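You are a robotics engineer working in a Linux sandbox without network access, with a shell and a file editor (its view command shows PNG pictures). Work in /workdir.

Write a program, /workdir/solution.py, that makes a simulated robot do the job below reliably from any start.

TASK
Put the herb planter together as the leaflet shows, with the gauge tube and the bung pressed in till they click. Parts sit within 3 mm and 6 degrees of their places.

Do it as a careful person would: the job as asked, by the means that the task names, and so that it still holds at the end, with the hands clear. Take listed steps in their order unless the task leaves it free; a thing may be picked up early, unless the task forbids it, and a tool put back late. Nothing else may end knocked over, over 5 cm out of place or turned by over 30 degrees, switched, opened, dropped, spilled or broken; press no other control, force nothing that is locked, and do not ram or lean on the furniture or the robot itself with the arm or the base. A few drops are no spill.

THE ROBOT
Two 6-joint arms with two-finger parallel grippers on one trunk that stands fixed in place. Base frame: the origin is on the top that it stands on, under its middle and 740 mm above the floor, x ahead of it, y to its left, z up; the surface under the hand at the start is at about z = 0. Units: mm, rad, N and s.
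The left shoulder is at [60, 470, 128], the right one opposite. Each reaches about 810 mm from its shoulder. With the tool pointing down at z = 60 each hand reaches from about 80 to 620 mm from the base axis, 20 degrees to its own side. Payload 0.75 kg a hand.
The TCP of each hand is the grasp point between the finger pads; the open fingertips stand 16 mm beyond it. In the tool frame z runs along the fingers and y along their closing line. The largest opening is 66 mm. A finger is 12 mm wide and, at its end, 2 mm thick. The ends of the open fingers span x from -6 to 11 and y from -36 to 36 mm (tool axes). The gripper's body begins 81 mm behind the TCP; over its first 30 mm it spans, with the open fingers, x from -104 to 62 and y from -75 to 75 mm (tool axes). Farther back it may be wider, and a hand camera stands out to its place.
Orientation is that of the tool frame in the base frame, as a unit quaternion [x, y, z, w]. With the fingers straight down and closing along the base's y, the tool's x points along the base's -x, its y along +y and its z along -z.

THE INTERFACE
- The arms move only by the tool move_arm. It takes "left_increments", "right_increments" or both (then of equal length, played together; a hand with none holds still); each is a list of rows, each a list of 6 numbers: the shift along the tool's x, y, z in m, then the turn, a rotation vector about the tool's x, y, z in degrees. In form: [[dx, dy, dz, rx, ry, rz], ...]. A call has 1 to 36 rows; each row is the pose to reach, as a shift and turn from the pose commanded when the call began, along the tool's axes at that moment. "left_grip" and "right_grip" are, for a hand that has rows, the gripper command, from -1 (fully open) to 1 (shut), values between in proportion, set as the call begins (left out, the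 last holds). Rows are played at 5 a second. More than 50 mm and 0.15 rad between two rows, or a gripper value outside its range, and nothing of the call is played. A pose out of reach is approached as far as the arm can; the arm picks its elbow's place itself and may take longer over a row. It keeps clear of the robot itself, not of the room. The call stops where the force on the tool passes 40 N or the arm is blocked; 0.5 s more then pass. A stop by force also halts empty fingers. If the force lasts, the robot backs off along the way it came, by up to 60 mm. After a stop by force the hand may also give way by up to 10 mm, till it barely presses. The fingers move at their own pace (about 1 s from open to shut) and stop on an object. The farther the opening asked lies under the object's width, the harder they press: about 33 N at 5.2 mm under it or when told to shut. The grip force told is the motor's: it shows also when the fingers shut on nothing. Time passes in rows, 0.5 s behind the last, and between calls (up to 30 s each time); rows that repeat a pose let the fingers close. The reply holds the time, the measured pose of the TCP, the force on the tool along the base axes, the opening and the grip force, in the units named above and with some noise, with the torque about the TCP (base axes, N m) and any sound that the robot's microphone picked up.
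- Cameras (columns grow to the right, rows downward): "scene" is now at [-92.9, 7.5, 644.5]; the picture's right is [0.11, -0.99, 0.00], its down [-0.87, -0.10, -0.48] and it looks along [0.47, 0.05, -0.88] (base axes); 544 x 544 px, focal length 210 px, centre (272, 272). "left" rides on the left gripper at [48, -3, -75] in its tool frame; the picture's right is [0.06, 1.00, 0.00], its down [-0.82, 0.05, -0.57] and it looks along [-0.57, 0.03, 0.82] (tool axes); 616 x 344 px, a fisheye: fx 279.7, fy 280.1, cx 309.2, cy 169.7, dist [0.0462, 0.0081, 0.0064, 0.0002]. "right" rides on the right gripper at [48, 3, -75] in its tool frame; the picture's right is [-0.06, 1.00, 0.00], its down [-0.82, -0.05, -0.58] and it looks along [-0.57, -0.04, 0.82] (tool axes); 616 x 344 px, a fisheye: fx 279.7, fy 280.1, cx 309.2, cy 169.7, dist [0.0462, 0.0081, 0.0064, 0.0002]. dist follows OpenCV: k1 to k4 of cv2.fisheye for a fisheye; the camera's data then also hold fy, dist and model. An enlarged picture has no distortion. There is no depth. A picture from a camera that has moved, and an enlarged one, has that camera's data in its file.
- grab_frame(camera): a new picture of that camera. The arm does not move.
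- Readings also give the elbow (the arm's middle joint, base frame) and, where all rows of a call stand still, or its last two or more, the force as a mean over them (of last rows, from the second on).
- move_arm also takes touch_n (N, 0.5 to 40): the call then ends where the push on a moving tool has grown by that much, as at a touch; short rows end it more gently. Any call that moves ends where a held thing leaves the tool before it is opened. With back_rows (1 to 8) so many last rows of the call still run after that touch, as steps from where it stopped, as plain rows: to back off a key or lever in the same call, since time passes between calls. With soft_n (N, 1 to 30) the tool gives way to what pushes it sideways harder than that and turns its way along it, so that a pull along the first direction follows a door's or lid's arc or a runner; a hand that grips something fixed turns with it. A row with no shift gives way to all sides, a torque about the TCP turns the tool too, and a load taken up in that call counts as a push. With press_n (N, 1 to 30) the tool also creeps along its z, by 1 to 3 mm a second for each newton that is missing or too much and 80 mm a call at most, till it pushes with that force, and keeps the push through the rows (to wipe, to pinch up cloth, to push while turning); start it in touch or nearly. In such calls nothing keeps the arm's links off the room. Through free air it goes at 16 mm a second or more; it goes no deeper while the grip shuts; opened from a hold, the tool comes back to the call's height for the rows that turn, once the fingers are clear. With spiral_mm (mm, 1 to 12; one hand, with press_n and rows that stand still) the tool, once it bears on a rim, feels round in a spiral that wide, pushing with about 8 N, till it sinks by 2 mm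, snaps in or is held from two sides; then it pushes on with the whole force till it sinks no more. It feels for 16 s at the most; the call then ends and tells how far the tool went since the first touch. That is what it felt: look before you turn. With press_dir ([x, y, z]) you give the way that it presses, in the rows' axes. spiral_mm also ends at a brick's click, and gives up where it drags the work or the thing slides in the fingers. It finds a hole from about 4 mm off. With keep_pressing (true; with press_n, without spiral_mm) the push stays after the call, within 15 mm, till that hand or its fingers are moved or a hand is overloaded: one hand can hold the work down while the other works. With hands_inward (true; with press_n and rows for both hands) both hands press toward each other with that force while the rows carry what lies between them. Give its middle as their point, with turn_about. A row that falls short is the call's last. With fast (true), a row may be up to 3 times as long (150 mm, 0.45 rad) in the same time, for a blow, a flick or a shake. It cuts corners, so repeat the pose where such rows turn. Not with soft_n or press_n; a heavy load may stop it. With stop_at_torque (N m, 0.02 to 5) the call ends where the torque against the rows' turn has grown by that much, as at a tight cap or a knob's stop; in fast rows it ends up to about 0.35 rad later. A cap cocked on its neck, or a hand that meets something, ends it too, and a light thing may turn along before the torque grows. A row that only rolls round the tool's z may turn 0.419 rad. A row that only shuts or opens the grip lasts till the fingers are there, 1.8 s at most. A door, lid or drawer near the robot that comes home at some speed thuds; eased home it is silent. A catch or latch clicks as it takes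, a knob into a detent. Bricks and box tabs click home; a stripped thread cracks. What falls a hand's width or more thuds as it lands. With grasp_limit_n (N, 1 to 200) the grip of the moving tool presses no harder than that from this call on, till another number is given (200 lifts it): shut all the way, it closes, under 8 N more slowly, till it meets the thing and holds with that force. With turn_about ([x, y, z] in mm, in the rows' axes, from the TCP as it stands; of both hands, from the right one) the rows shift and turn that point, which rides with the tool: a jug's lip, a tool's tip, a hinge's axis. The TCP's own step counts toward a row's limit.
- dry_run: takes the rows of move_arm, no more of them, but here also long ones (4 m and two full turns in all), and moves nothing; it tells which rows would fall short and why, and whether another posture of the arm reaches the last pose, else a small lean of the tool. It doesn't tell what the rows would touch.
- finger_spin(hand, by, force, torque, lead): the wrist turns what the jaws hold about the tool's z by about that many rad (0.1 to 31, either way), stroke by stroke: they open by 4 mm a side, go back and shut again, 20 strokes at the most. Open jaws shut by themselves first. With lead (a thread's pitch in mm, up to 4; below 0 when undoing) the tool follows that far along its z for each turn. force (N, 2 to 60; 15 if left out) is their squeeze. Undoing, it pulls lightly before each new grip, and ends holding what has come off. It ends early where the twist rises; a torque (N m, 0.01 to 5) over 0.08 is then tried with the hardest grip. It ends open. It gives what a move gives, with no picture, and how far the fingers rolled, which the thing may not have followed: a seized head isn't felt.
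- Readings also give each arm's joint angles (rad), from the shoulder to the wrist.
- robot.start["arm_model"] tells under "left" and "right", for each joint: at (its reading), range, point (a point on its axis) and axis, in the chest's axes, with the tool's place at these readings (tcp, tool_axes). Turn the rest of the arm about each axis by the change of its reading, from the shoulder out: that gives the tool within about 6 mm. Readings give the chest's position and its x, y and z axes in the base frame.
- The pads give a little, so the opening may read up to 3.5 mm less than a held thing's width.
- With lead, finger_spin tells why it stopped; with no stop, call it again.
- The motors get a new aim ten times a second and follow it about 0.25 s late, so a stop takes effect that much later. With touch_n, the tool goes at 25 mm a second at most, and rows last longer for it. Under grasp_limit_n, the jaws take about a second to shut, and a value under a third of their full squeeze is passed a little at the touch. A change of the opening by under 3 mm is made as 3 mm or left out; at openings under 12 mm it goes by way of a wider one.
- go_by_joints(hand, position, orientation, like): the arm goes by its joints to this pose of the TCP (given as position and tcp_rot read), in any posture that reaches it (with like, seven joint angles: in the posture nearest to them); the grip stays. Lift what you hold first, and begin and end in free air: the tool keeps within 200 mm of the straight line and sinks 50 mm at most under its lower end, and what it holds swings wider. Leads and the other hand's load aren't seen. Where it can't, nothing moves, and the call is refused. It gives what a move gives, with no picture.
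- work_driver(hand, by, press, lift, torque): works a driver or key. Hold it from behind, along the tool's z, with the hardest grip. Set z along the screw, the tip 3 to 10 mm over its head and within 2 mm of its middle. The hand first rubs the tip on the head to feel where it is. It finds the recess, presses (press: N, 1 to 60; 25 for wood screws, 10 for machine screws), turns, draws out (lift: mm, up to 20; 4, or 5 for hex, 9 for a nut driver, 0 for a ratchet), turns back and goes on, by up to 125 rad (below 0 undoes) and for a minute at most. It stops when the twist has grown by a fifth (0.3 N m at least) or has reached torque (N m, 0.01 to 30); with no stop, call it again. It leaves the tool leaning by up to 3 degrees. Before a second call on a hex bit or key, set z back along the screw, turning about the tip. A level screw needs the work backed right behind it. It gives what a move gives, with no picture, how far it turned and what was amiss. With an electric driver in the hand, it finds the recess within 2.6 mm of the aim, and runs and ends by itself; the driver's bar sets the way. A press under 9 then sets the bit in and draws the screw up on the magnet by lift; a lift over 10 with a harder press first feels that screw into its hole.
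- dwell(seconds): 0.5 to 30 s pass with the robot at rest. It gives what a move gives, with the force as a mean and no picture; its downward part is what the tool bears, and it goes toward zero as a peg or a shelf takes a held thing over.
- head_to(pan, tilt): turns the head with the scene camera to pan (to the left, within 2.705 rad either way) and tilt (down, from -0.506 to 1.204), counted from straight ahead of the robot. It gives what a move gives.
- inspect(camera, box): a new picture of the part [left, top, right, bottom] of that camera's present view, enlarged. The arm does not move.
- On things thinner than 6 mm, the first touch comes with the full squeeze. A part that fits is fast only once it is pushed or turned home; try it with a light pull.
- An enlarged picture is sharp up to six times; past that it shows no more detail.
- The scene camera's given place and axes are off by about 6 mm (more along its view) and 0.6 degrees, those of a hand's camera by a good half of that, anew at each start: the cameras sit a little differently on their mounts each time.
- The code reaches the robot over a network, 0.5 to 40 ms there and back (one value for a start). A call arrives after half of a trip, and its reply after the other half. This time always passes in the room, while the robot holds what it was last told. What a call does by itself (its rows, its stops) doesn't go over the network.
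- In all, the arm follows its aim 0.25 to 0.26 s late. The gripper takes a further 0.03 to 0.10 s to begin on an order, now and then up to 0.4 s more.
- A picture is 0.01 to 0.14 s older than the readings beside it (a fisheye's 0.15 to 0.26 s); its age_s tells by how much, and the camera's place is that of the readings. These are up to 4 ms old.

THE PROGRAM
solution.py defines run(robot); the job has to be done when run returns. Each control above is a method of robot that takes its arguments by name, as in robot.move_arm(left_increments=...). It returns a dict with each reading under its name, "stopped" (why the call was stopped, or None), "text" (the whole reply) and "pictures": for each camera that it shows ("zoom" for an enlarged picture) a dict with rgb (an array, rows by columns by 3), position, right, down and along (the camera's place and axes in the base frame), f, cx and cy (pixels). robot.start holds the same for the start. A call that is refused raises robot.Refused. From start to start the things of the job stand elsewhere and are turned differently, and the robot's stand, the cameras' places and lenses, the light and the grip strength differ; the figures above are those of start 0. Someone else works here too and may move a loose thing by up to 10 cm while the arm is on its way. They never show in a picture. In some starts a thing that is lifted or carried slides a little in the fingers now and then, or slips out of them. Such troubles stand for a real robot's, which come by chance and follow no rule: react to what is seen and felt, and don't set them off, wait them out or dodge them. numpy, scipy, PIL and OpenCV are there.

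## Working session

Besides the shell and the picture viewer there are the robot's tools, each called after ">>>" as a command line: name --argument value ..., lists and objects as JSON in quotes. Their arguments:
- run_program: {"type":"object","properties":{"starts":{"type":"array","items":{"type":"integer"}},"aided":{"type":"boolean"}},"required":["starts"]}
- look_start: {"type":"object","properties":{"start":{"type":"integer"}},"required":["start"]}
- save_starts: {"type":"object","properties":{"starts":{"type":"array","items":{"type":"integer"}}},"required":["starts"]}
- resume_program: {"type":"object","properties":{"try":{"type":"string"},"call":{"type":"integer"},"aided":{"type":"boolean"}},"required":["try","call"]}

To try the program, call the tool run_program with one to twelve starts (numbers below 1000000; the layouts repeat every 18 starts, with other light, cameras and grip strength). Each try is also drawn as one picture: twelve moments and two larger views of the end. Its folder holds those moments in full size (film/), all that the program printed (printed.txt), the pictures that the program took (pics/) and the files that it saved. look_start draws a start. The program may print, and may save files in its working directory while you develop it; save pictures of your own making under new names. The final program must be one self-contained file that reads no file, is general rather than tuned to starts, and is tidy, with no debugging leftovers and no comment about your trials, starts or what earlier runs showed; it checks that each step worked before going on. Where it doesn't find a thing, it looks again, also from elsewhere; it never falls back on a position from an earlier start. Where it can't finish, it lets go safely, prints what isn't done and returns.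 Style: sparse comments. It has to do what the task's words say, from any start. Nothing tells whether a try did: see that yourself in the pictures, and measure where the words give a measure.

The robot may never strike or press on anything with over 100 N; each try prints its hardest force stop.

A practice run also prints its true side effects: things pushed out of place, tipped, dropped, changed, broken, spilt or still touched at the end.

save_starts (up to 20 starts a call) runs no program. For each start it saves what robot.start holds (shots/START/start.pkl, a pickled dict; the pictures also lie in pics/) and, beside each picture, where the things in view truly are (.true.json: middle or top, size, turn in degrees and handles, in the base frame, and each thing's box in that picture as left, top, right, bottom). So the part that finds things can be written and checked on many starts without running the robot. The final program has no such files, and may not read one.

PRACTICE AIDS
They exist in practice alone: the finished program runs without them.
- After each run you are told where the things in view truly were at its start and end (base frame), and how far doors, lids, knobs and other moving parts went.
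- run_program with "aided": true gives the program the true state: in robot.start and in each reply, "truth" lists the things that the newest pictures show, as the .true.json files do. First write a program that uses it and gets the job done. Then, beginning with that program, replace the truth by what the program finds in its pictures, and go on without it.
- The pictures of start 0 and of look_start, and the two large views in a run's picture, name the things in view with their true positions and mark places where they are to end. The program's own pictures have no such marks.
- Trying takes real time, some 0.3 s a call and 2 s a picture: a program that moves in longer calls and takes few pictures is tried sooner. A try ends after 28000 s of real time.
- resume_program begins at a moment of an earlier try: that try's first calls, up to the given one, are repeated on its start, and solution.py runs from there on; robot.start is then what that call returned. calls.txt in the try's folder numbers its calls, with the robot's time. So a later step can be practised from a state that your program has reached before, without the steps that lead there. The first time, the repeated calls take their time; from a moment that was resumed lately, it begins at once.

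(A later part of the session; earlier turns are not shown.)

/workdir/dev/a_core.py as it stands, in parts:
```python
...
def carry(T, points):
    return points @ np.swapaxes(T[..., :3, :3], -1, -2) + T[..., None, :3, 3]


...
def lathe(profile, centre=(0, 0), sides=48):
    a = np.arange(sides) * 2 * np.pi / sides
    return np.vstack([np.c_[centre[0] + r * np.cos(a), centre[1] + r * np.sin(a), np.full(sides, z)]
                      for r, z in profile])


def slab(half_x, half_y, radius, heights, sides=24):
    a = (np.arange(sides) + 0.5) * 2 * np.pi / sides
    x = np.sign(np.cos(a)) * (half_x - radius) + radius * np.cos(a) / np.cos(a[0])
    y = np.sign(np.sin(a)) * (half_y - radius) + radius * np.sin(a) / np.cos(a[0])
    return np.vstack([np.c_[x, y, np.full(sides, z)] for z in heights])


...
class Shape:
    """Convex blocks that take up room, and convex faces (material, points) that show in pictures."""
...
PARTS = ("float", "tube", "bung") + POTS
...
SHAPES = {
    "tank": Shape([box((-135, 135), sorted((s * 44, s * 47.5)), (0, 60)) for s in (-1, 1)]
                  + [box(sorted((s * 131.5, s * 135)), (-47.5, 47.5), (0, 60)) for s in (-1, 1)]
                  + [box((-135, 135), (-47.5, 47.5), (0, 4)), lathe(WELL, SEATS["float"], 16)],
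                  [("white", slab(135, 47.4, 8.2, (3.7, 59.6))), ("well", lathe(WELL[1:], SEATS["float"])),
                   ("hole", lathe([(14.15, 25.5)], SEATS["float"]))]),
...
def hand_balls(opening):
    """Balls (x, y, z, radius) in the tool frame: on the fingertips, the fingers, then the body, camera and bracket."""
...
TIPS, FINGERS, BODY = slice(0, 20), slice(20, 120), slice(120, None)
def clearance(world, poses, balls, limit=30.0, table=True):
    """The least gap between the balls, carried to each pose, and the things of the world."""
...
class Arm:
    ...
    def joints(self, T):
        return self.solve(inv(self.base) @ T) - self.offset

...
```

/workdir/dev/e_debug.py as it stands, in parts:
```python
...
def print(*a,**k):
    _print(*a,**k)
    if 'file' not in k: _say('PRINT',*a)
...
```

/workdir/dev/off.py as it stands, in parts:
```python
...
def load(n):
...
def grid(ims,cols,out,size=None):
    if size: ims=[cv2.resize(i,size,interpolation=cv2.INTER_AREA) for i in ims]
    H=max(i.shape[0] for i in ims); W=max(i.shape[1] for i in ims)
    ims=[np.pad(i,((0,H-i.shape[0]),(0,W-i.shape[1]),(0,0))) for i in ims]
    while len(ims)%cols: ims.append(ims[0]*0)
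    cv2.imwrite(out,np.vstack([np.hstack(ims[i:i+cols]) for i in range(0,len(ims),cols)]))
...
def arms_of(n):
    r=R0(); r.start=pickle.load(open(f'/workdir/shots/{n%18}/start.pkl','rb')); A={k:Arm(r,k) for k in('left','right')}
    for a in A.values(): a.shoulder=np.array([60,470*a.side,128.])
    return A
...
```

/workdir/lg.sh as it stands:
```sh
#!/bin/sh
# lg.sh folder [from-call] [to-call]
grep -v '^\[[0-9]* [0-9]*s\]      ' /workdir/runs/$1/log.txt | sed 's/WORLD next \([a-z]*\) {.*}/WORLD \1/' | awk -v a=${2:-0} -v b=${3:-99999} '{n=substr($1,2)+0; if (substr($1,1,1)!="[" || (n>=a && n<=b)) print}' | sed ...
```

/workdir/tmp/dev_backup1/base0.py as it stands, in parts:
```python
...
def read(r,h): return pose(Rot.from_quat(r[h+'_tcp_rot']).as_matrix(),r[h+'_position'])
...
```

```bash
cd /workdir && cat dev/t5.py && cat dev/off.py dev/p1.py && ls runs | head -60 && cat mont.py
```

```text
import pickle
def run(robot):
    np.set_printoptions(precision=1, suppress=True, linewidth=200)
    L, R = Arm(robot, 'left'), Arm(robot, 'right')
    def lines(r): return [l for l in r['text'].split('\n') if not l.startswith(('clock','left_','right_','chest','head pan','left joints','right joints'))]
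    L.sweep([L.rest]); R.sweep([R.rest])
    def rows(a, Ts): return [(untwist(inv(a.links(a.aim)[1]) @ T) * ([0.001]*3+[180/np.pi]*3)).tolist() for T in Ts]
    down = lambda x, y, z, yaw=0: flat(x, y, yaw, z) @ spin(1, np.pi)
    R.sweep([R.joints(down(200,-250,100))]); R.sweep([R.joints(down(60,-270,60))])
    r = robot.move_arm(right_increments=[[0,-0.012*k,0,0,0,0] for k in range(1,7)]); R.take(r); print(lines(r), R.read[:3,3])
    r = robot.move_arm(right_increments=[[0,0.012*k,0,0,0,0] for k in range(1,7)]); R.take(r); print(lines(r), R.read[:3,3])
    T = down(160,-220,130)
    r = robot.go_by_joints(hand='right', position=T[:3,3].tolist(), orientation=Rotation.from_matrix(T[:3,:3]).as_quat().tolist()); R.take(r); R.aim=R.solve(T)
    rng=np.random.default_rng(0); out=[]; N=6000
    a=rng.uniform(0.2,1.9,N); d=rng.uniform(120,260,N)
    T=shift(np.c_[60+d*np.cos(a),-470+d*np.sin(a),rng.uniform(8,130,N)])@spin(2,rng.uniform(-3.14,3.14,N))@spin(1,np.pi-rng.uniform(0,1.1,N))@spin(2,rng.uniform(-3.14,3.14,N))
    T=T[R.slack(T)>0.03]; T=T[clearance({},T,hand_balls(40))>0][:350]
    for t in T:
        q=R.joints(t); far=q+[0,-0.15,-0.35,0,0,0]
        path=[*np.linspace(R.aim,far,4)[1:],q]
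        r=robot.dry_run(right_increments=rows(R,R.links(np.array(path))[1])); out.append((t,r['text']))
    pickle.dump(out,open('dry.pkl','wb'))
import pickle,glob,sys,time
exec(open('/workdir/dev/a_core.py').read()); exec(open('/workdir/dev/b_vision.py').read()); exec(open('/workdir/dev/c_plan.py').read())
from scipy.optimize import least_squares
np.set_printoptions(precision=2,suppress=True,linewidth=200)
NAMES={'planter tank':'tank','planter deck':'deck','basil seedling':'basil','chive seedling':'chive','cress seedling':'cress','level float':'float','gauge tube':'tube','filler bung':'bung','planter leaflet':'leaflet','gauge board':'gauge board','seedling board':'seedling board'}
def load(n):
    d=pickle.load(open(sorted(glob.glob(f'/workdir/runs/0[01][019]_start{n}/data.pkl'))[-1],'rb'))
    for e in d:
        for p in e.get('pics',[])+([e['pic']] if 'pic' in e else []): p['rgb']=cv2.imdecode(p['rgb'],1)
    tr={}
    for e in d:
        for t in e.get('truth',[]): tr.setdefault(NAMES[t['name']],t)
    for f in glob.glob(f'/workdir/shots/{n%18}/pics/*scene.true.json'):
        import json
        j=json.load(open(f)); j=j if isinstance(j,list) else j.get('things',j.get('truth'))
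        for t in j:
            if t['name'] in NAMES: tr.setdefault(NAMES[t['name']],t)
    return d,tr
def truepose(n,t,flip=False):
    c=np.array(t['centre'],float); h=SHAPES[n].high[2]
    if t['tilt']<30: return flat(c[0],c[1],np.radians(t['yaw']),round(t['foot_top_z'][0]))
    return shift(c)@spin(2,np.radians(t['yaw']+(90 if flip else -90)))@spin(1,np.radians(t['tilt']))@shift([0,0,-h/2])
def draw(pic,world,names=None,sc=1,camera=None,col=(0,0,255)):
    im=cv2.resize(np.ascontiguousarray(pic.rgb[...,::-1].astype(np.uint8)),None,fx=sc,fy=sc,interpolation=cv2.INTER_CUBIC)
    C=pic.pose if camera is None else camera
    for n in names or world:
        if not SHAPES[n].faces: continue
        T=inv(C)@world[n]; P=outline(SHAPES[n],inv(T)[:3,3],2.5)[0]; P=P[pic.shows(world,carry(world[n],P),C)]
        for u in pic.project(carry(T,P)): cv2.circle(im,tuple(np.round(((u+0.5)*sc-0.5)*8).astype(int).tolist()),int(4*sc),col,-1,cv2.LINE_AA,3)
    return im
def grid(ims,cols,out,size=None):
    if size: ims=[cv2.resize(i,size,interpolation=cv2.INTER_AREA) for i in ims]
    H=max(i.shape[0] for i in ims); W=max(i.shape[1] for i in ims)
    ims=[np.pad(i,((0,H-i.shape[0]),(0,W-i.shape[1]),(0,0))) for i in ims]
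    while len(ims)%cols: ims.append(ims[0]*0)
    cv2.imwrite(out,np.vstack([np.hstack(ims[i:i+cols]) for i in range(0,len(ims),cols)]))
class R0: pass
def arms_of(n):
    r=R0(); r.start=pickle.load(open(f'/workdir/shots/{n%18}/start.pkl','rb')); A={k:Arm(r,k) for k in('left','right')}
    for a in A.values(): a.shoulder=np.array([60,470*a.side,128.])
    return A
def nominal(a,e):
    M=inv(a.links(e['q'])[1])@camera_pose(e['pic']); M[:3,3]=48,-3*a.side,-75; return M
def views(n):
    "scene picture and all hand pictures with their calibrated poses"
    d,tr=load(n); A=arms_of(n); cal=pickle.load(open('/workdir/tmp/cal1.pkl','rb')); B=pickle.load(open('/workdir/tmp/ba18.pkl' if n<27 else '/workdir/tmp/ba27.pkl','rb'))[n]
    p=d[0]['pics']; data=stitch(p[0],p[1:3]); sc=Picture(data,B['scene'],{'stand':np.eye(4)}); V=iter(B['views']); out=[]
    for e in d[1:]:
        if e['kind'] in('survey','jaws'): continue
        a=A[e['arm']]; x=cal[n,e['arm']]; M=nominal(a,e)@twist(x[:6]); y=x[12:]
        P=shift(y[:3]+a.shoulder)@twist([0,0,0,y[3],y[4],0])@shift(-a.shoulder)@a.links(e['q']+x[6:12])[1]@M
        if e['kind']=='calib': P=next(V)['pose']
        j=(inv(M),66); pic=Picture(e['pic'],P,B['world'],out[-1].mat if out else MAT,j); pic.kind=e['kind']; pic.arm=e['arm']; out.append(pic)
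    return sc,out,dict(B['world']),tr
exec(open('/workdir/dev/off.py').read())
W=pickle.load(open('tmp/w2.pkl','rb'))
def tl(T): return round(180-float(tilt_of(T)))
for n in map(int,sys.argv[1:]):
    arms=list(arms_of(n).values()); world=dict(W[n]); world['stand']=np.eye(4); print('== layout',n%18)
    for name in ('float','deck','tube','bung')+POTS:
        for k in range(4):
            t0=time.time(); P=Planner(arms,world,name); m=P.next_move()
            if m is None: print('  ',name,'NO PLAN',round(float(tilt_of(world[name])))); world[name]=P.seat; break
            kind='seat' if m.goal is P.seat else ('stand' if tilt_of(m.goal)<10 else 'lay')+str(m.goal[:2,3].round())
            h=(inv(m.grip.part)@[PAD,0,8,1])[2]
            if m.cost>14 or kind!='seat': print(f'   {name:6s} t{tilt_of(world[name]):3.0f} {m.arm.name[0]} {kind:18s} cost {m.cost:4.1f} lean {m.grip.lean:4d} h {h:3.0f} gap {(m.grip.opening-m.grip.width)/2:.0f} pick {m.pick.cost:4.1f}/{tl(m.pick.tool)}/{m.pick.hover} place {m.place.cost:4.1f}/{tl(m.place.tool)}/{m.place.hover} {time.time()-t0:.1f}s',flush=True)
            world[name]=m.goal
            if kind=='seat': break
002_start1
003_start0
004_start0
004_start1
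004_start2
004_start3
004_start4
004_start5
004_start6
004_start7
004_start8
005_start1
005_start10
005_start13
005_start2
005_start3
005_start4
006_start9
007_start1
008_start12
009_start18
009_start19
010_start18
010_start20
010_start21
010_start22
010_start23
010_start24
010_start25
010_start26
010_start27
011_start28
011_start29
011_start30
011_start31
011_start32
011_start33
011_start34
011_start35
012_start14
013_start1
013_start16
013_start6
013_start8
014_start8
015_start8
import sys, cv2, numpy as np
def mont(files, out, cols=2, scale=1.0, label=True):
    ims=[cv2.imread(f) if isinstance(f,str) else f for f in files]
    ims=[cv2.resize(i,None,fx=scale,fy=scale,interpolation=cv2.INTER_AREA if scale<1 else cv2.INTER_CUBIC) if scale!=1 else i.copy() for i in ims]
    h=max(i.shape[0] for i in ims); w=max(i.shape[1] for i in ims)
    rows=(len(ims)+cols-1)//cols
    M=np.zeros((rows*h,cols*w,3),np.uint8)
    for k,i in enumerate(ims):
        if label and isinstance(files[k],str):
            cv2.putText(i,'/'.join(files[k].split('/')[-3:]).replace('pics/','')[:-4],(3,12),0,0.4,(0,255,255),1)
        M[k//cols*h:k//cols*h+i.shape[0],k%cols*w:k%cols*w+i.shape[1]]=i
    cv2.imwrite(out,M)
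if __name__=='__main__':
    mont(sys.argv[4:],sys.argv[1],int(sys.argv[2]),float(sys.argv[3]))
```

View /workdir/start0/pics/000_scene.png

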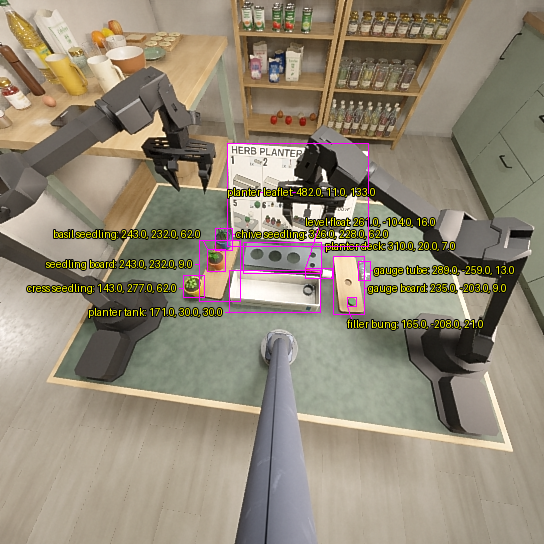

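```bash
cd /workdir && cat > dev/q1.py <<'EOF'
exec(open('/workdir/dev/off.py').read())
D=pickle.load(open('runs/015_start8/dry.pkl','rb'))
from collections import Counter
import re
print(Counter(re.sub(r'[0-9.]+','N',t)[:160] for _,t in D).most_common(12))
print([t for _,t in D if 'short' in t][0])
EOF
python3 dev/q1.py
```

```text
[('every row is in reach', 230), ("right hand would fall short: row N (row N: the arm would meet the robot's body; short by N mm and N rad; no clear posture reaches the last pose from here)", 35), ('right hand would fall short: row N, N (row N: joint N at its end (N is at the shoulder); short by N mm and N rad; another posture of the arm reaches the last po', 35), ("right hand would fall short: row N (row N: the arm would meet the robot's body; short by N mm and N rad; no clear posture reaches the last pose from here; it do", 23), ('right hand would fall short: row N, N (row N: joint N at its end (N is at the shoulder); short by N mm and N rad; no clear posture reaches the last pose from he', 19), ('right hand would fall short: row N (row N: joint N at its end (N is at the shoulder); short by N mm and N rad; another posture of the arm reaches the last pose)', 3), ('right hand would fall short: row N, N, N (row N: joint N at its end (N is at the shoulder); short by N mm and N rad; another posture of the arm reaches the last', 2), ("right hand would fall short: row N, N (row N: the arm can't take that pose from this posture; short by N mm and N rad; no clear posture reaches the last pose fr", 1), ("right hand would fall short: row N (row N: the arm can't take that pose from this posture; short by N mm and N rad; another posture of the arm reaches the last ", 1), ('right hand would fall short: row N, N, N (row N: joint N at its end (N is at the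 shoulder); short by N mm and N rad; no clear posture reaches the last pose from', 1)]
right hand would fall short: row 4 (row 4: the arm would meet the robot's body; short by 39.0 mm and 0.105 rad; no clear posture reaches the last pose from here)
```

```bash
cd /workdir && cat > dev/q1.py <<'EOF'
exec(open('/workdir/dev/off.py').read())
D=pickle.load(open('runs/015_start8/dry.pkl','rb'))
import re
A=arms_of(8); R=A['right']
for t,s in D:
    if 'joint' in s: print(R.joints(t), s[28:140])
EOF
python3 dev/q1.py | head -24
cat > dev/q2.py <<'EOF'
exec(open('/workdir/dev/off.py').read())
D=pickle.load(open('runs/015_start8/dry.pkl','rb'))
D=[(t,'body' in s) for t,s in D if 'body' in s or 'every row' in s]
T=np.array([t for t,_ in D]); y=np.array([b for _,b in D])
def err(g):
    best=min((np.sum((g<th)!=y),th) for th in np.arange(-40,60,1)); return best
B=hand_balls(66)
print('now',err(clearance({'stand':np.eye(4)},T,B,60,False)))
res=[]
for r in (50,60,70,80,90,100,110,120):
  for h in (60,90,120,150,190,230,280):
    for r2 in (r,r-20,r-40):
      SHAPES['x']=Shape([lathe([(r,0),(r2,h)],(60,-470),16)])
      g=clearance({'x':np.eye(4)},T,B,80,False); res.append((*err(g),r,r2,h,g[y].max(),g[~y].min()))
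for x in sorted(res)[:10]: print(x)
for k,(nm,sl) in enumerate((('tips',TIPS),('fing',FINGERS),('body',BODY))):
    P=carry(T,B[sl,:3]); d=np.hypot(P[...,0]-60,P[...,1]+470)-B[sl,3]
    print(nm,err(d.min(1)-100), np.sort(d.min(1)[~y])[:8], np.sort(d.min(1)[y])[-8:])
EOF
python3 dev/q2.py
```

```text
[ 1.59  0.11  1.98  0.21  1.62 -2.88]  row 3, 4 (row 3: joint 6 at its end (1 is at the shoulder); short by 7.0 mm and 0.349 rad; another posture of t
[ 2.24  0.35  2.22 -0.45  1.49 -1.58]  row 3, 4 (row 3: joint 6 at its end (1 is at the shoulder); short by 28.0 mm and 1.518 rad; another posture of 
[ 1.41 -0.47  2.45  0.03  1.25 -2.79]  row 3, 4 (row 3: joint 6 at its end (1 is at the shoulder); short by 4.0 mm and 0.349 rad; another posture of t
[ 2.07 -0.8   2.68 -0.54  1.31 -2.62]  row 2, 3, 4 (row 2: joint 6 at its end (1 is at the shoulder); short by 17.0 mm and 1.344 rad; another posture 
[-0.08 -0.14  2.84  0.69  1.32  2.85]  row 3, 4 (row 3: joint 6 at its end (1 is at the shoulder); short by 4.0 mm and 0.401 rad; no clear posture rea
[ 1.15 -0.13  2.16  0.2   1.38 -2.69]  row 3, 4 (row 3: joint 6 at its end (1 is at the shoulder); short by 6.0 mm and 0.489 rad; another posture of t
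[ 0.95  0.16  2.18  0.11  1.14 -2.72]  row 3, 4 (row 3: joint 6 at its end (1 is at the shoulder); short by 4.0 mm and 0.471 rad; another posture of t
[ 1.37 -0.43  2.49  0.12  1.35 -1.97]  row 3, 4 (row 3: joint 6 at its end (1 is at the shoulder); short by 10.0 mm and 1.134 rad; no clear posture re
[ 1.66 -0.49  2.46 -0.12  1.1  -1.53]  row 3, 4 (row 3: joint 6 at its end (1 is at the shoulder); short by 16.0 mm and 1.222 rad; another posture of 
[ 1.27 -0.46  2.77 -0.51  1.14 -2.14]  row 3, 4 (row 3: joint 6 at its end (1 is at the shoulder); short by 3.0 mm and 0.838 rad; no clear posture rea
[ 1.35 -0.49  2.45  0.1   1.41 -2.22]  row 3, 4 (row 3: joint 6 at its end (1 is at the shoulder); short by 9.0 mm and 0.89 rad; another posture of th
[ 2.38 -0.48  2.83 -0.55  0.91 -2.03]  row 3, 4 (row 3: joint 6 at its end (1 is at the shoulder); short by 12.0 mm and 0.681 rad; no clear posture re
[ 1.32 -0.34  2.6  -0.66  1.54 -2.1 ]  row 3, 4 (row 3: joint 6 at its end (1 is at the shoulder); short by 9.0 mm and 1.03 rad; another posture of th
[ 1.71  0.39  2.17  0.05  1.67 -2.07]  row 3, 4 (row 3: joint 6 at its end (1 is at the shoulder); short by 14.0 mm and 1.257 rad; another posture of 
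[ 1.92 -0.77  2.64 -0.06  1.14 -1.48]  row 3, 4 (row 3: joint 6 at its end (1 is at the shoulder); short by 16.0 mm and 1.152 rad; no clear posture re
[ 1.94 -0.5   2.8  -0.49  0.52 -1.83]  row 3, 4 (row 3: joint 6 at its end (1 is at the shoulder); short by 10.0 mm and 0.541 rad; no clear posture re
[ 1.89 -0.62  2.88 -1.    1.44 -2.39]  row 3, 4 (row 3: joint 6 at its end (1 is at the shoulder); short by 4.0 mm and 0.559 rad; no clear posture rea
[ 1.99 -0.07  2.32 -0.18  1.47 -2.63]  row 3, 4 (row 3: joint 6 at its end (1 is at the shoulder); short by 8.0 mm and 0.541 rad; another posture of t
[ 0.02 -0.33  2.7   0.78  0.46  2.57]  row 4 (row 4: joint 6 at its end (1 is at the shoulder); short by 11.0 mm and 0.314 rad; another posture of the
[ 1.6  -0.15  2.43 -0.26  0.86 -1.38]  row 4 (row 4: joint 6 at its end (1 is at the shoulder); short by 58.0 mm and 1.815 rad; another posture of the
[ 1.04 -0.43  2.72  0.03  0.84 -2.35]  row 3, 4 (row 3: joint 6 at its end (1 is at the shoulder); short by 3.0 mm and 0.593 rad; no clear posture rea
[ 1.73 -0.49  2.76  0.04  0.86 -2.51]  row 3, 4 (row 3: joint 6 at its end (1 is at the shoulder); short by 7.0 mm and 0.471 rad; no clear posture rea
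[ 2.07 -0.29  2.73 -0.57  1.06 -1.18]  row 3, 4 (row 3: joint 6 at its end (1 is at the shoulder); short by 15.0 mm and 1.396 rad; no clear posture re
[ 1.12 -1.21  2.8  -0.51  1.21 -1.93]  row 3, 4 (row 3: joint 5 at its end (1 is at the shoulder); short by 11.0 mm and 0.122 rad; no clear posture re
now (np.int64(12), np.int64(21))
(np.int64(7), np.int64(-10), 120, 120, 90, np.float64(31.77108154296875), np.float64(-13.44921875))
(np.int64(7), np.int64(20), 90, 90, 60, np.float64(61.46619567871094), np.float64(15.974395751953125))
(np.int64(10), np.int64(4), 120, 100, 90, np.float64(41.848480224609375), np.float64(-5.211280822753906))
(np.int64(10), np.int64(20), 110, 90, 60, np.float64(71.84848022460938), np.float64(12.947601318359375))
(np.int64(10), np.int64(24), 80, 80, 60, np.float64(66.9557098388672), np.float64(24.788719177246094))
(np.int64(11), np.int64(-6), 110, 110, 90, np.float64(36.955709838867186), np.float64(-5.211280822753906))
(np.int64(11), np.int64(26), 100, 80, 60, np.float64(71.84848022460938), np.float64(22.2698974609375))
(np.int64(11), np.int64(39), 90, 70, 60, np.float64(71.84848022460938), np.float64(24.788719177246094))
(np.int64(12), np.int64(4), 100, 100, 90, np.float64(41.848480224609375), np.float64(-5.211280822753906))
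(np.int64(12), np.int64(10), 110, 90, 90, np.float64(41.848480224609375), np.float64(-5.211280822753906))
tips (np.int64(38), np.int64(7)) [ 91.04  94.78  97.66  98.91  99.5  101.21 101.64 103.4 ] [142.09 147.79 151.68 152.86 156.71 157.15 162.51 174.87]
fing (np.int64(32), np.int64(-21)) [43.24 54.68 55.35 57.18 67.02 70.64 71.68 75.44] [101.9  102.25 103.24 104.18 108.6  109.94 114.01 126.92]
body (np.int64(41), np.int64(-40)) [ 4.61 20.67 23.92 34.47 37.23 39.62 41.44 47.74] [ 93.37 101.24 112.89 122.51 125.81 135.32 154.85 155.18]Exception ignored on flushing sys.stdout:
BrokenPipeError: [Errno 32] Broken pipe
```

```bash
cd /workdir && cat > dev/q2.py <<'EOF'
exec(open('/workdir/dev/off.py').read())
D=pickle.load(open('runs/015_start8/dry.pkl','rb'))
D=[(t,'body' in s) for t,s in D if 'body' in s or 'every row' in s]
T=np.array([t for t,_ in D]); y=np.array([b for _,b in D])
B=hand_balls(66)
def err(g):
    best=min((np.sum((g<th)!=y),th) for th in np.arange(0,40,1)); return best
res=[]
C={}
for r in (50,60,70,80,90):
  for h in (60,80,100,130,170):
      SHAPES['x']=Shape([lathe([(r,0),(r,h)],(60,-470),16)]); C[r,h]=clearance({'x':np.eye(4)},T,B,80,False)
Pl={}
for a in (60,75,90,100,110):
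  for b in (60,75,90,100,110):
   for rr in (15,50):
    for h in (10,20,35,50):
      SHAPES['x']=Shape([slab(a,b,rr,(0,h),8)+[60,-470,0]]); Pl[a,b,rr,h]=clearance({'x':np.eye(4)},T,B,80,False)
for k,c in C.items():
    for j,p in Pl.items():
        g=np.minimum(c,p); res.append((*map(int,err(g)),k,j,round(float(g[y].max())),round(float(g[~y].min()))))
for x in sorted(res)[:12]: print(x)
x=sorted(res)[0]; g=np.minimum(C[x[2]],Pl[x[3]])
A=arms_of(8); R=A['right']
for k in np.flatnonzero((g<x[1])!=y): print(y[k],g[k],T[k,:3,3],R.joints(T[k]))
EOF
python3 dev/q2.py
```

```text
(7, 19, (90, 60), (60, 90, 50, 50), 61, 16)
(7, 20, (90, 60), (60, 60, 15, 10), 61, 16)
(7, 20, (90, 60), (60, 60, 15, 20), 61, 16)
(7, 20, (90, 60), (60, 60, 15, 35), 61, 16)
(7, 20, (90, 60), (60, 60, 15, 50), 61, 16)
(7, 20, (90, 60), (60, 60, 50, 10), 61, 16)
(7, 20, (90, 60), (60, 60, 50, 20), 61, 16)
(7, 20, (90, 60), (60, 60, 50, 35), 61, 16)
(7, 20, (90, 60), (60, 60, 50, 50), 61, 16)
(7, 20, (90, 60), (60, 75, 15, 10), 61, 16)
(7, 20, (90, 60), (60, 75, 15, 20), 61, 16)
(7, 20, (90, 60), (60, 75, 15, 35), 61, 16)
False 17.054864501953126 [ 187.45 -333.22   33.42] [ 0.72 -0.42  2.7   0.15  0.73 -1.13]
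True 31.189360046386717 [ 183.03 -401.08   91.5 ] [ 1.59 -0.67  2.8  -0.69  1.38  1.82]
False 15.729339599609375 [ 139.05 -264.99   25.74] [ 1.94 -0.09  2.8  -1.23  0.9   0.44]
True 20.025390625 [  33.46 -326.39   81.18] [ 1.48 -0.59  2.62  0.22  1.17  1.73]
True 61.46619567871094 [  26.11 -302.43  112.53] [ 1.36 -0.98  2.76  0.43  0.97  2.69]
True 22.164834594726564 [ 163.86 -348.08   69.99] [ 0.77 -0.54  2.62  0.09  1.05 -1.79]
True 22.841119384765626 [  97.32 -348.18   67.74] [ 0.88 -0.73  2.75  0.27  1.12  2.3 ]
```

```bash
cd /workdir && cat > dev/top.py <<'EOF'
exec(open('/workdir/dev/off.py').read())
COL={'white':(235,235,235),'deck':(190,180,170),'hole':(60,60,60),'well':(120,120,120),'red':(0,0,220),'glass':(255,220,180),'green':(0,160,0),'yellow':(0,220,220),'blue':(220,90,0),'orange':(0,110,230),'wood':(110,170,210),'leaf':(40,110,40)}
def px(P,s): return np.c_[(400-P[:,1])*s,(500-P[:,0])*s]
def top(world,label='',s=0.62,extra=()):
    im=np.full((int(520*s),int(800*s),3),(110,135,120),np.uint8)
    for n in sorted(world,key=lambda n:(n in PARTS,world[n][2,3])):
        for m,c in SHAPES[n].faces:
            h=cv2.convexHull((px(carry(world[n],c),s)*8).astype(np.int32)); cv2.fillPoly(im,[h],COL[m],cv2.LINE_AA,3)
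    for P,c in extra:
        for u in px(P,s): cv2.circle(im,tuple((u*8).astype(int).tolist()),6,c,-1,cv2.LINE_AA,3)
    cv2.putText(im,label,(4,16),0,0.6,(0,0,0),2); return im
if __name__=='__main__' and 'top.py' in sys.argv[0]:
    W=pickle.load(open('tmp/w2.pkl','rb'))
    grid([top(W[n],str(n%18)) for n in map(int,sys.argv[1:])],3,'tmp/top.png')
EOF
python3 dev/top.py 23 31 27 30 22 29 18 24 28
```

```text
(no output)
```

View /workdir/tmp/top.png

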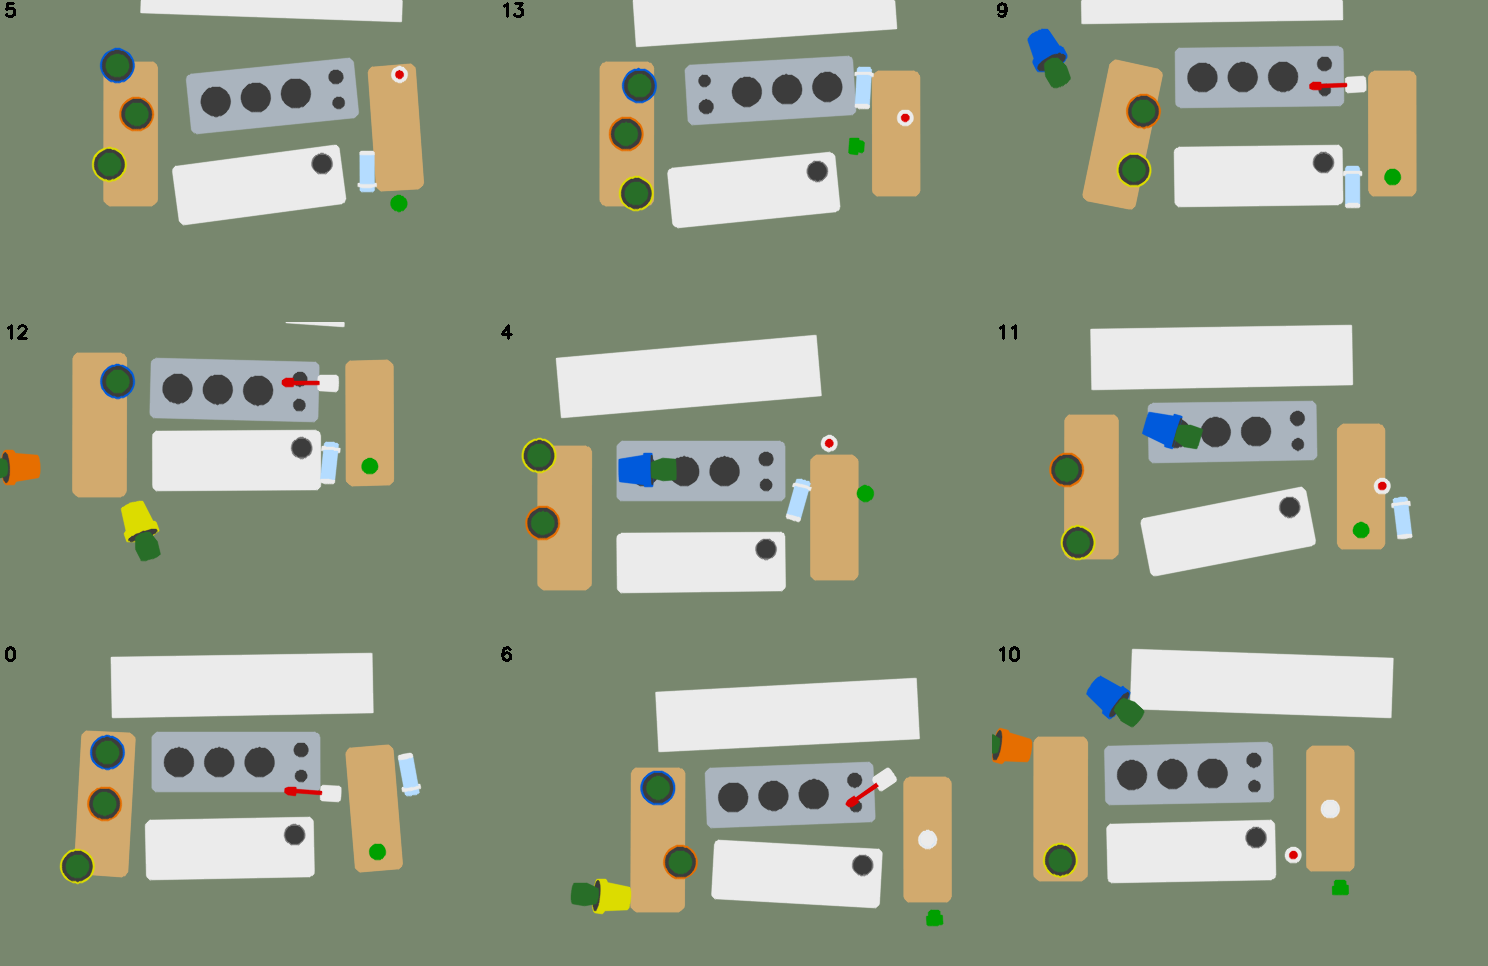

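```bash
cd /workdir && ls runs/013_start8/*.jpg | head -50 | xargs -n1 basename | tr '\n' ' '; for r in 012_start14 013_start1 013_start16 013_start6 013_start8; do echo == $r; ./lg.sh $r | grep -E 'MOVE|lowered|held|base' | cut -c1-170 | grep -A3 -E 'MOVE (deck|float.*tilt 0)' | grep -v '^--' | head -12; done; python3 mont.py tmp/m.png 2 1 $(ls runs/01[23]_start*/d*held_deck.jpg | head -4)
```

```text
d001_exam_basil.jpg d002_exam_bung.jpg d003_exam_chive.jpg d004_exam_cress.jpg d005_exam_float.jpg d006_exam_tube.jpg d007_world.jpg d008_fetch_float.jpg d009_held_float.jpg d010_exam_float.jpg d011_world.jpg d012_fetch_float.jpg d013_held_float.jpg d014_base_tank.jpg d015_exam_float.jpg d016_world.jpg d017_fetch_deck.jpg d018_held_deck.jpg d019_exam_deck.jpg d020_world.jpg d021_fetch_tube.jpg d022_held_tube.jpg d023_base_deck.jpg d024_exam_tube.jpg d025_world.jpg d026_fetch_bung.jpg d027_held_bung.jpg d028_exam_bung.jpg d029_world.jpg d030_fetch_bung.jpg d031_held_bung.jpg d032_base_deck.jpg d033_exam_bung.jpg d034_world.jpg d035_fetch_cress.jpg d036_held_cress.jpg d037_base_deck.jpg d038_exam_cress.jpg d039_world.jpg d040_fetch_chive.jpg d041_held_chive.jpg d042_base_deck.jpg d043_exam_chive.jpg d044_world.jpg d045_fetch_basil.jpg d046_held_basil.jpg d047_base_deck.jpg d048_exam_basil.jpg d049_world.jpg d050_fetch_basil.jpg == 012_start14
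[69 123s] MOVE float right to [ 230.6 -146.7 3. ] tilt 0 cost 1.4 lean -5 open 25.8 hover 40 80 tooltilt 5
[93 157s] held float support 0.96 agree 0.72 moved [0.8 0.4 1.3] 1.9 [ 0.5 -0.1 -1.3 0.8 0.2 -0.1] d009_held_float.jpg
[93 157s] base tank support 0.66 agree 0.22 moved [-1.3 0.7 0. ] 1.5 d010_base_tank.jpg
[121 179s] lowered err [0.8 1. 0.6] [ 0.4 0.1 -0.1] F [2.8 5.3 2.3] open 10.5 clicks 0
[130 192s] MOVE deck right to [206.5 -42.6 54. ] tilt 0 cost 4.1 lean 0 open 38 hover 40 80 tooltilt 0
[153 221s] held deck support 0.51 agree 0.21 moved [ 0.1 0.1 -0. ] 0.5 [ 0.1 -0.1 0. 0.1 -0.2 0. ] d014_held_deck.jpg
[172 236s] lowered err [-0.6 0.1 -1.3] [ 0. 0.2 -0.2] F [-1. -2.2 -1.8] open 17.1 clicks 0
[184 257s] MOVE tube right to [ 230.3 -146.7 58.1] tilt 0 cost 1.4 lean -5 open 36 hover 40 60 tooltilt 5
== 013_start1
[69 138s] MOVE float right to [203.7 -67.8 4. ] tilt 0 cost 2.3 lean -5 open 25.8 hover 40 80 tooltilt 5
[92 174s] held float support 0.92 agree 0.61 moved [-0.1 -0. 0.8] 0.9 [ 0.1 -0.2 -0.8 -0.3 -0.1 0. ] d009_held_float.jpg
[92 174s] base tank support 0.15 agree 0.00 moved [ 0.3 -1.1 0. ] 1.2 d010_base_tank.jpg
[96 179s] MOVE float right to [164.1 -68.2 4. ] tilt 0 cost 1.0 lean -5 open 25.8 hover 0 80 tooltilt 5
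[99 186s] held float support 0.96 agree 0.65 moved [-0. -0. 0.] 0.1 [-0. -0.1 -0. -0.1 0. 0. ] d012_held_float.jpg
[99 186s] base tank support 0.64 agree 0.15 moved [-0.3 1.3 -0.1] 1.3 d013_base_tank.jpg
[122 204s] lowered err [0.5 2.5 0.3] [-0.6 0.4 0.1] F [ 0.7 2.4 -0.5] open 10.7 clicks 0
[131 216s] MOVE deck left to [112.2 25.3 53.1] tilt 0 cost 4.4 lean -5 open 38 hover 60 80 tooltilt 5
[155 245s] held deck support 0.48 agree 0.21 moved [-0.4 -0. -0. ] 0.7 [ 0.5 0.1 -0. 0.1 -0.3 -0.1] d017_held_deck.jpg
[177 262s] lowered err [ 0.1 -0.5 -0.4] [ 0.2 -0.1 -0.2] F [-1.6 5.8 -2.8] open 17.1 clicks 0
[186 274s] MOVE tube right to [ 360. -315. 0.] tilt 0 cost 7.9 lean -65 open 36 hover 40 40 tooltilt 65
== 013_start16
[70 130s] MOVE float right to [183.8 -90.7 4. ] tilt 0 cost 1.4 lean -5 open 25.8 hover 40 80 tooltilt 5
[90 163s] held float support 0.93 agree 0.58 moved [ 1.1 -0.3 -0.8] 1.4 [-1. 0.2 0.9 0.1 -0.1 -0. ] d009_held_float.jpg
[90 163s] base tank support 0.53 agree 0.22 moved [ 0.7 0.4 -0.1] 1.0 d010_base_tank.jpg
[118 186s] lowered err [0.2 0.4 0.9] [-0.4 -0. -0. ] F [-0.9 0.2 0. ] open 10.7 clicks 0
[127 200s] MOVE deck left to [169.1 15.2 53.1] tilt 0 cost 4.1 lean 0 open 38 hover 60 80 tooltilt 0
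[152 232s] held deck support 0.36 agree 0.03 moved [-0.1 -0.2 -0. ] 1.9 [-0.1 0.2 -0. -0.8 -0.1 0. ] d014_held_deck.jpg
[170 246s] lowered err [ 0.8 -0.6 -0. ] [-0.6 0.2 -0.2] F [ 0. -5.4 -0.4] open 17.2 clicks 0
[181 262s] MOVE tube right to [184.5 -90.9 59. ] tilt 1 cost 1.4 lean -5 open 36 hover 40 60 tooltilt 4
== 013_start6
[70 136s] MOVE float right to [ 360. -345. 0.] tilt 0 cost 10.5 lean -50 open 38.9 hover 60 40 tooltilt 50
[96 174s] held float support 0.94 agree 0.76 moved [-0.2 0.1 -0. ] 0.4 [-0.1 0.3 0.2 -0.2 -0.1 0.2] d009_held_float.jpg
[104 180s] lowered err [ 0.9 2.6 -0.5] [ 0.2 -0.6 0. ] F [ 3.2 -1. -3. ] open 23.6 clicks 0
[114 194s] MOVE float right to [ 143.1 -190.1 4. ] tilt 0 cost 1.4 lean -5 open 25.8 hover 40 80 tooltilt 5
[132 220s] held float support 0.95 agree 0.72 moved [ 0.5 -0.1 -0.1] 1.0 [-0.1 0.2 0.2 -0. -0.6 0. ] d013_held_float.jpg
[132 220s] base tank support 0.53 agree 0.00 moved [ 0.4 0.4 -0. ] 0.6 d014_base_tank.jpg
[157 239s] lowered err [0.3 0.3 0.7] [-0.3 0.1 0. ] F [-0.3 0.4 0.4] open 10.7 clicks 0
[166 252s] MOVE deck right to [129. -84.1 53.1] tilt 0 cost 4.1 lean 0 open 38 hover 100 80 tooltilt 0
[192 287s] held deck support 0.92 agree 0.29 moved [ 0. -0.2 0.7] 1.0 [ 0.1 0.2 -0.7 0.1 -0.1 0. ] d018_held_deck.jpg
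[213 304s] lowered err [ 0.5 -0.6 0.6] [ 0. 0.2 -0.1] F [-1. -2.9 -3.5] open 17.1 clicks 0
[225 324s] MOVE tube right to [ 143.9 -190.7 58.7] tilt 0 cost 1.4 lean -5 open 36 hover 40 60 tooltilt 5
== 013_start8
[71 133s] MOVE float right to [ 90. -105. 0.] tilt 0 cost 5.3 lean 50 open 25.8 hover 40 40 tooltilt 50
[100 180s] held float support 0.83 agree 0.81 moved [-0.1 0.1 1.5] 1.5 [ 1.1 -0.1 -1. 0.1 0. 0.1] d009_held_float.jpg
[110 189s] lowered err [1.8 1.8 2.6] [0.2 1.1 0.3] F [ 0.9 0.4 -0.7] open 10.8 clicks 0
[119 201s] MOVE float right to [ 243.6 -137.7 4. ] tilt 0 cost 1.4 lean -5 open 25.8 hover 40 80 tooltilt 5
[142 238s] held float support 0.95 agree 0.68 moved [-0.2 0.1 0.3] 0.5 [-0.1 -0.1 -0.3 -0. -0.2 0. ] d013_held_float.jpg
[142 238s] base tank support 0.45 agree 0.00 moved [-1.9 0.4 0. ] 2.0 d014_base_tank.jpg
[163 254s] lowered err [1.6 2.6 0.5] [0.6 0.1 0.1] F [ 0.4 2.5 -1.6] open 10.6 clicks 0
[172 267s] MOVE deck right to [227.9 -32. 53.1] tilt 0 cost 4.2 lean 0 open 38 hover 60 80 tooltilt 0
[196 297s] held deck support 0.32 agree 0.00 moved [0.3 0.1 0.1] 1.0 [ 0.3 -0. -0.1 0.3 -0.2 0. ] d018_held_deck.jpg
[211 309s] lowered err [0.4 0.6 0.4] [0.3 0.2 0. ] F [2.8 8.1 2.7] open 17.2 clicks 0
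[220 322s] MOVE tube right to [ 243.7 -136.9 57.4] tilt 0 cost 1.4 lean -5 open 36 hover 40 60 tooltilt 5
```

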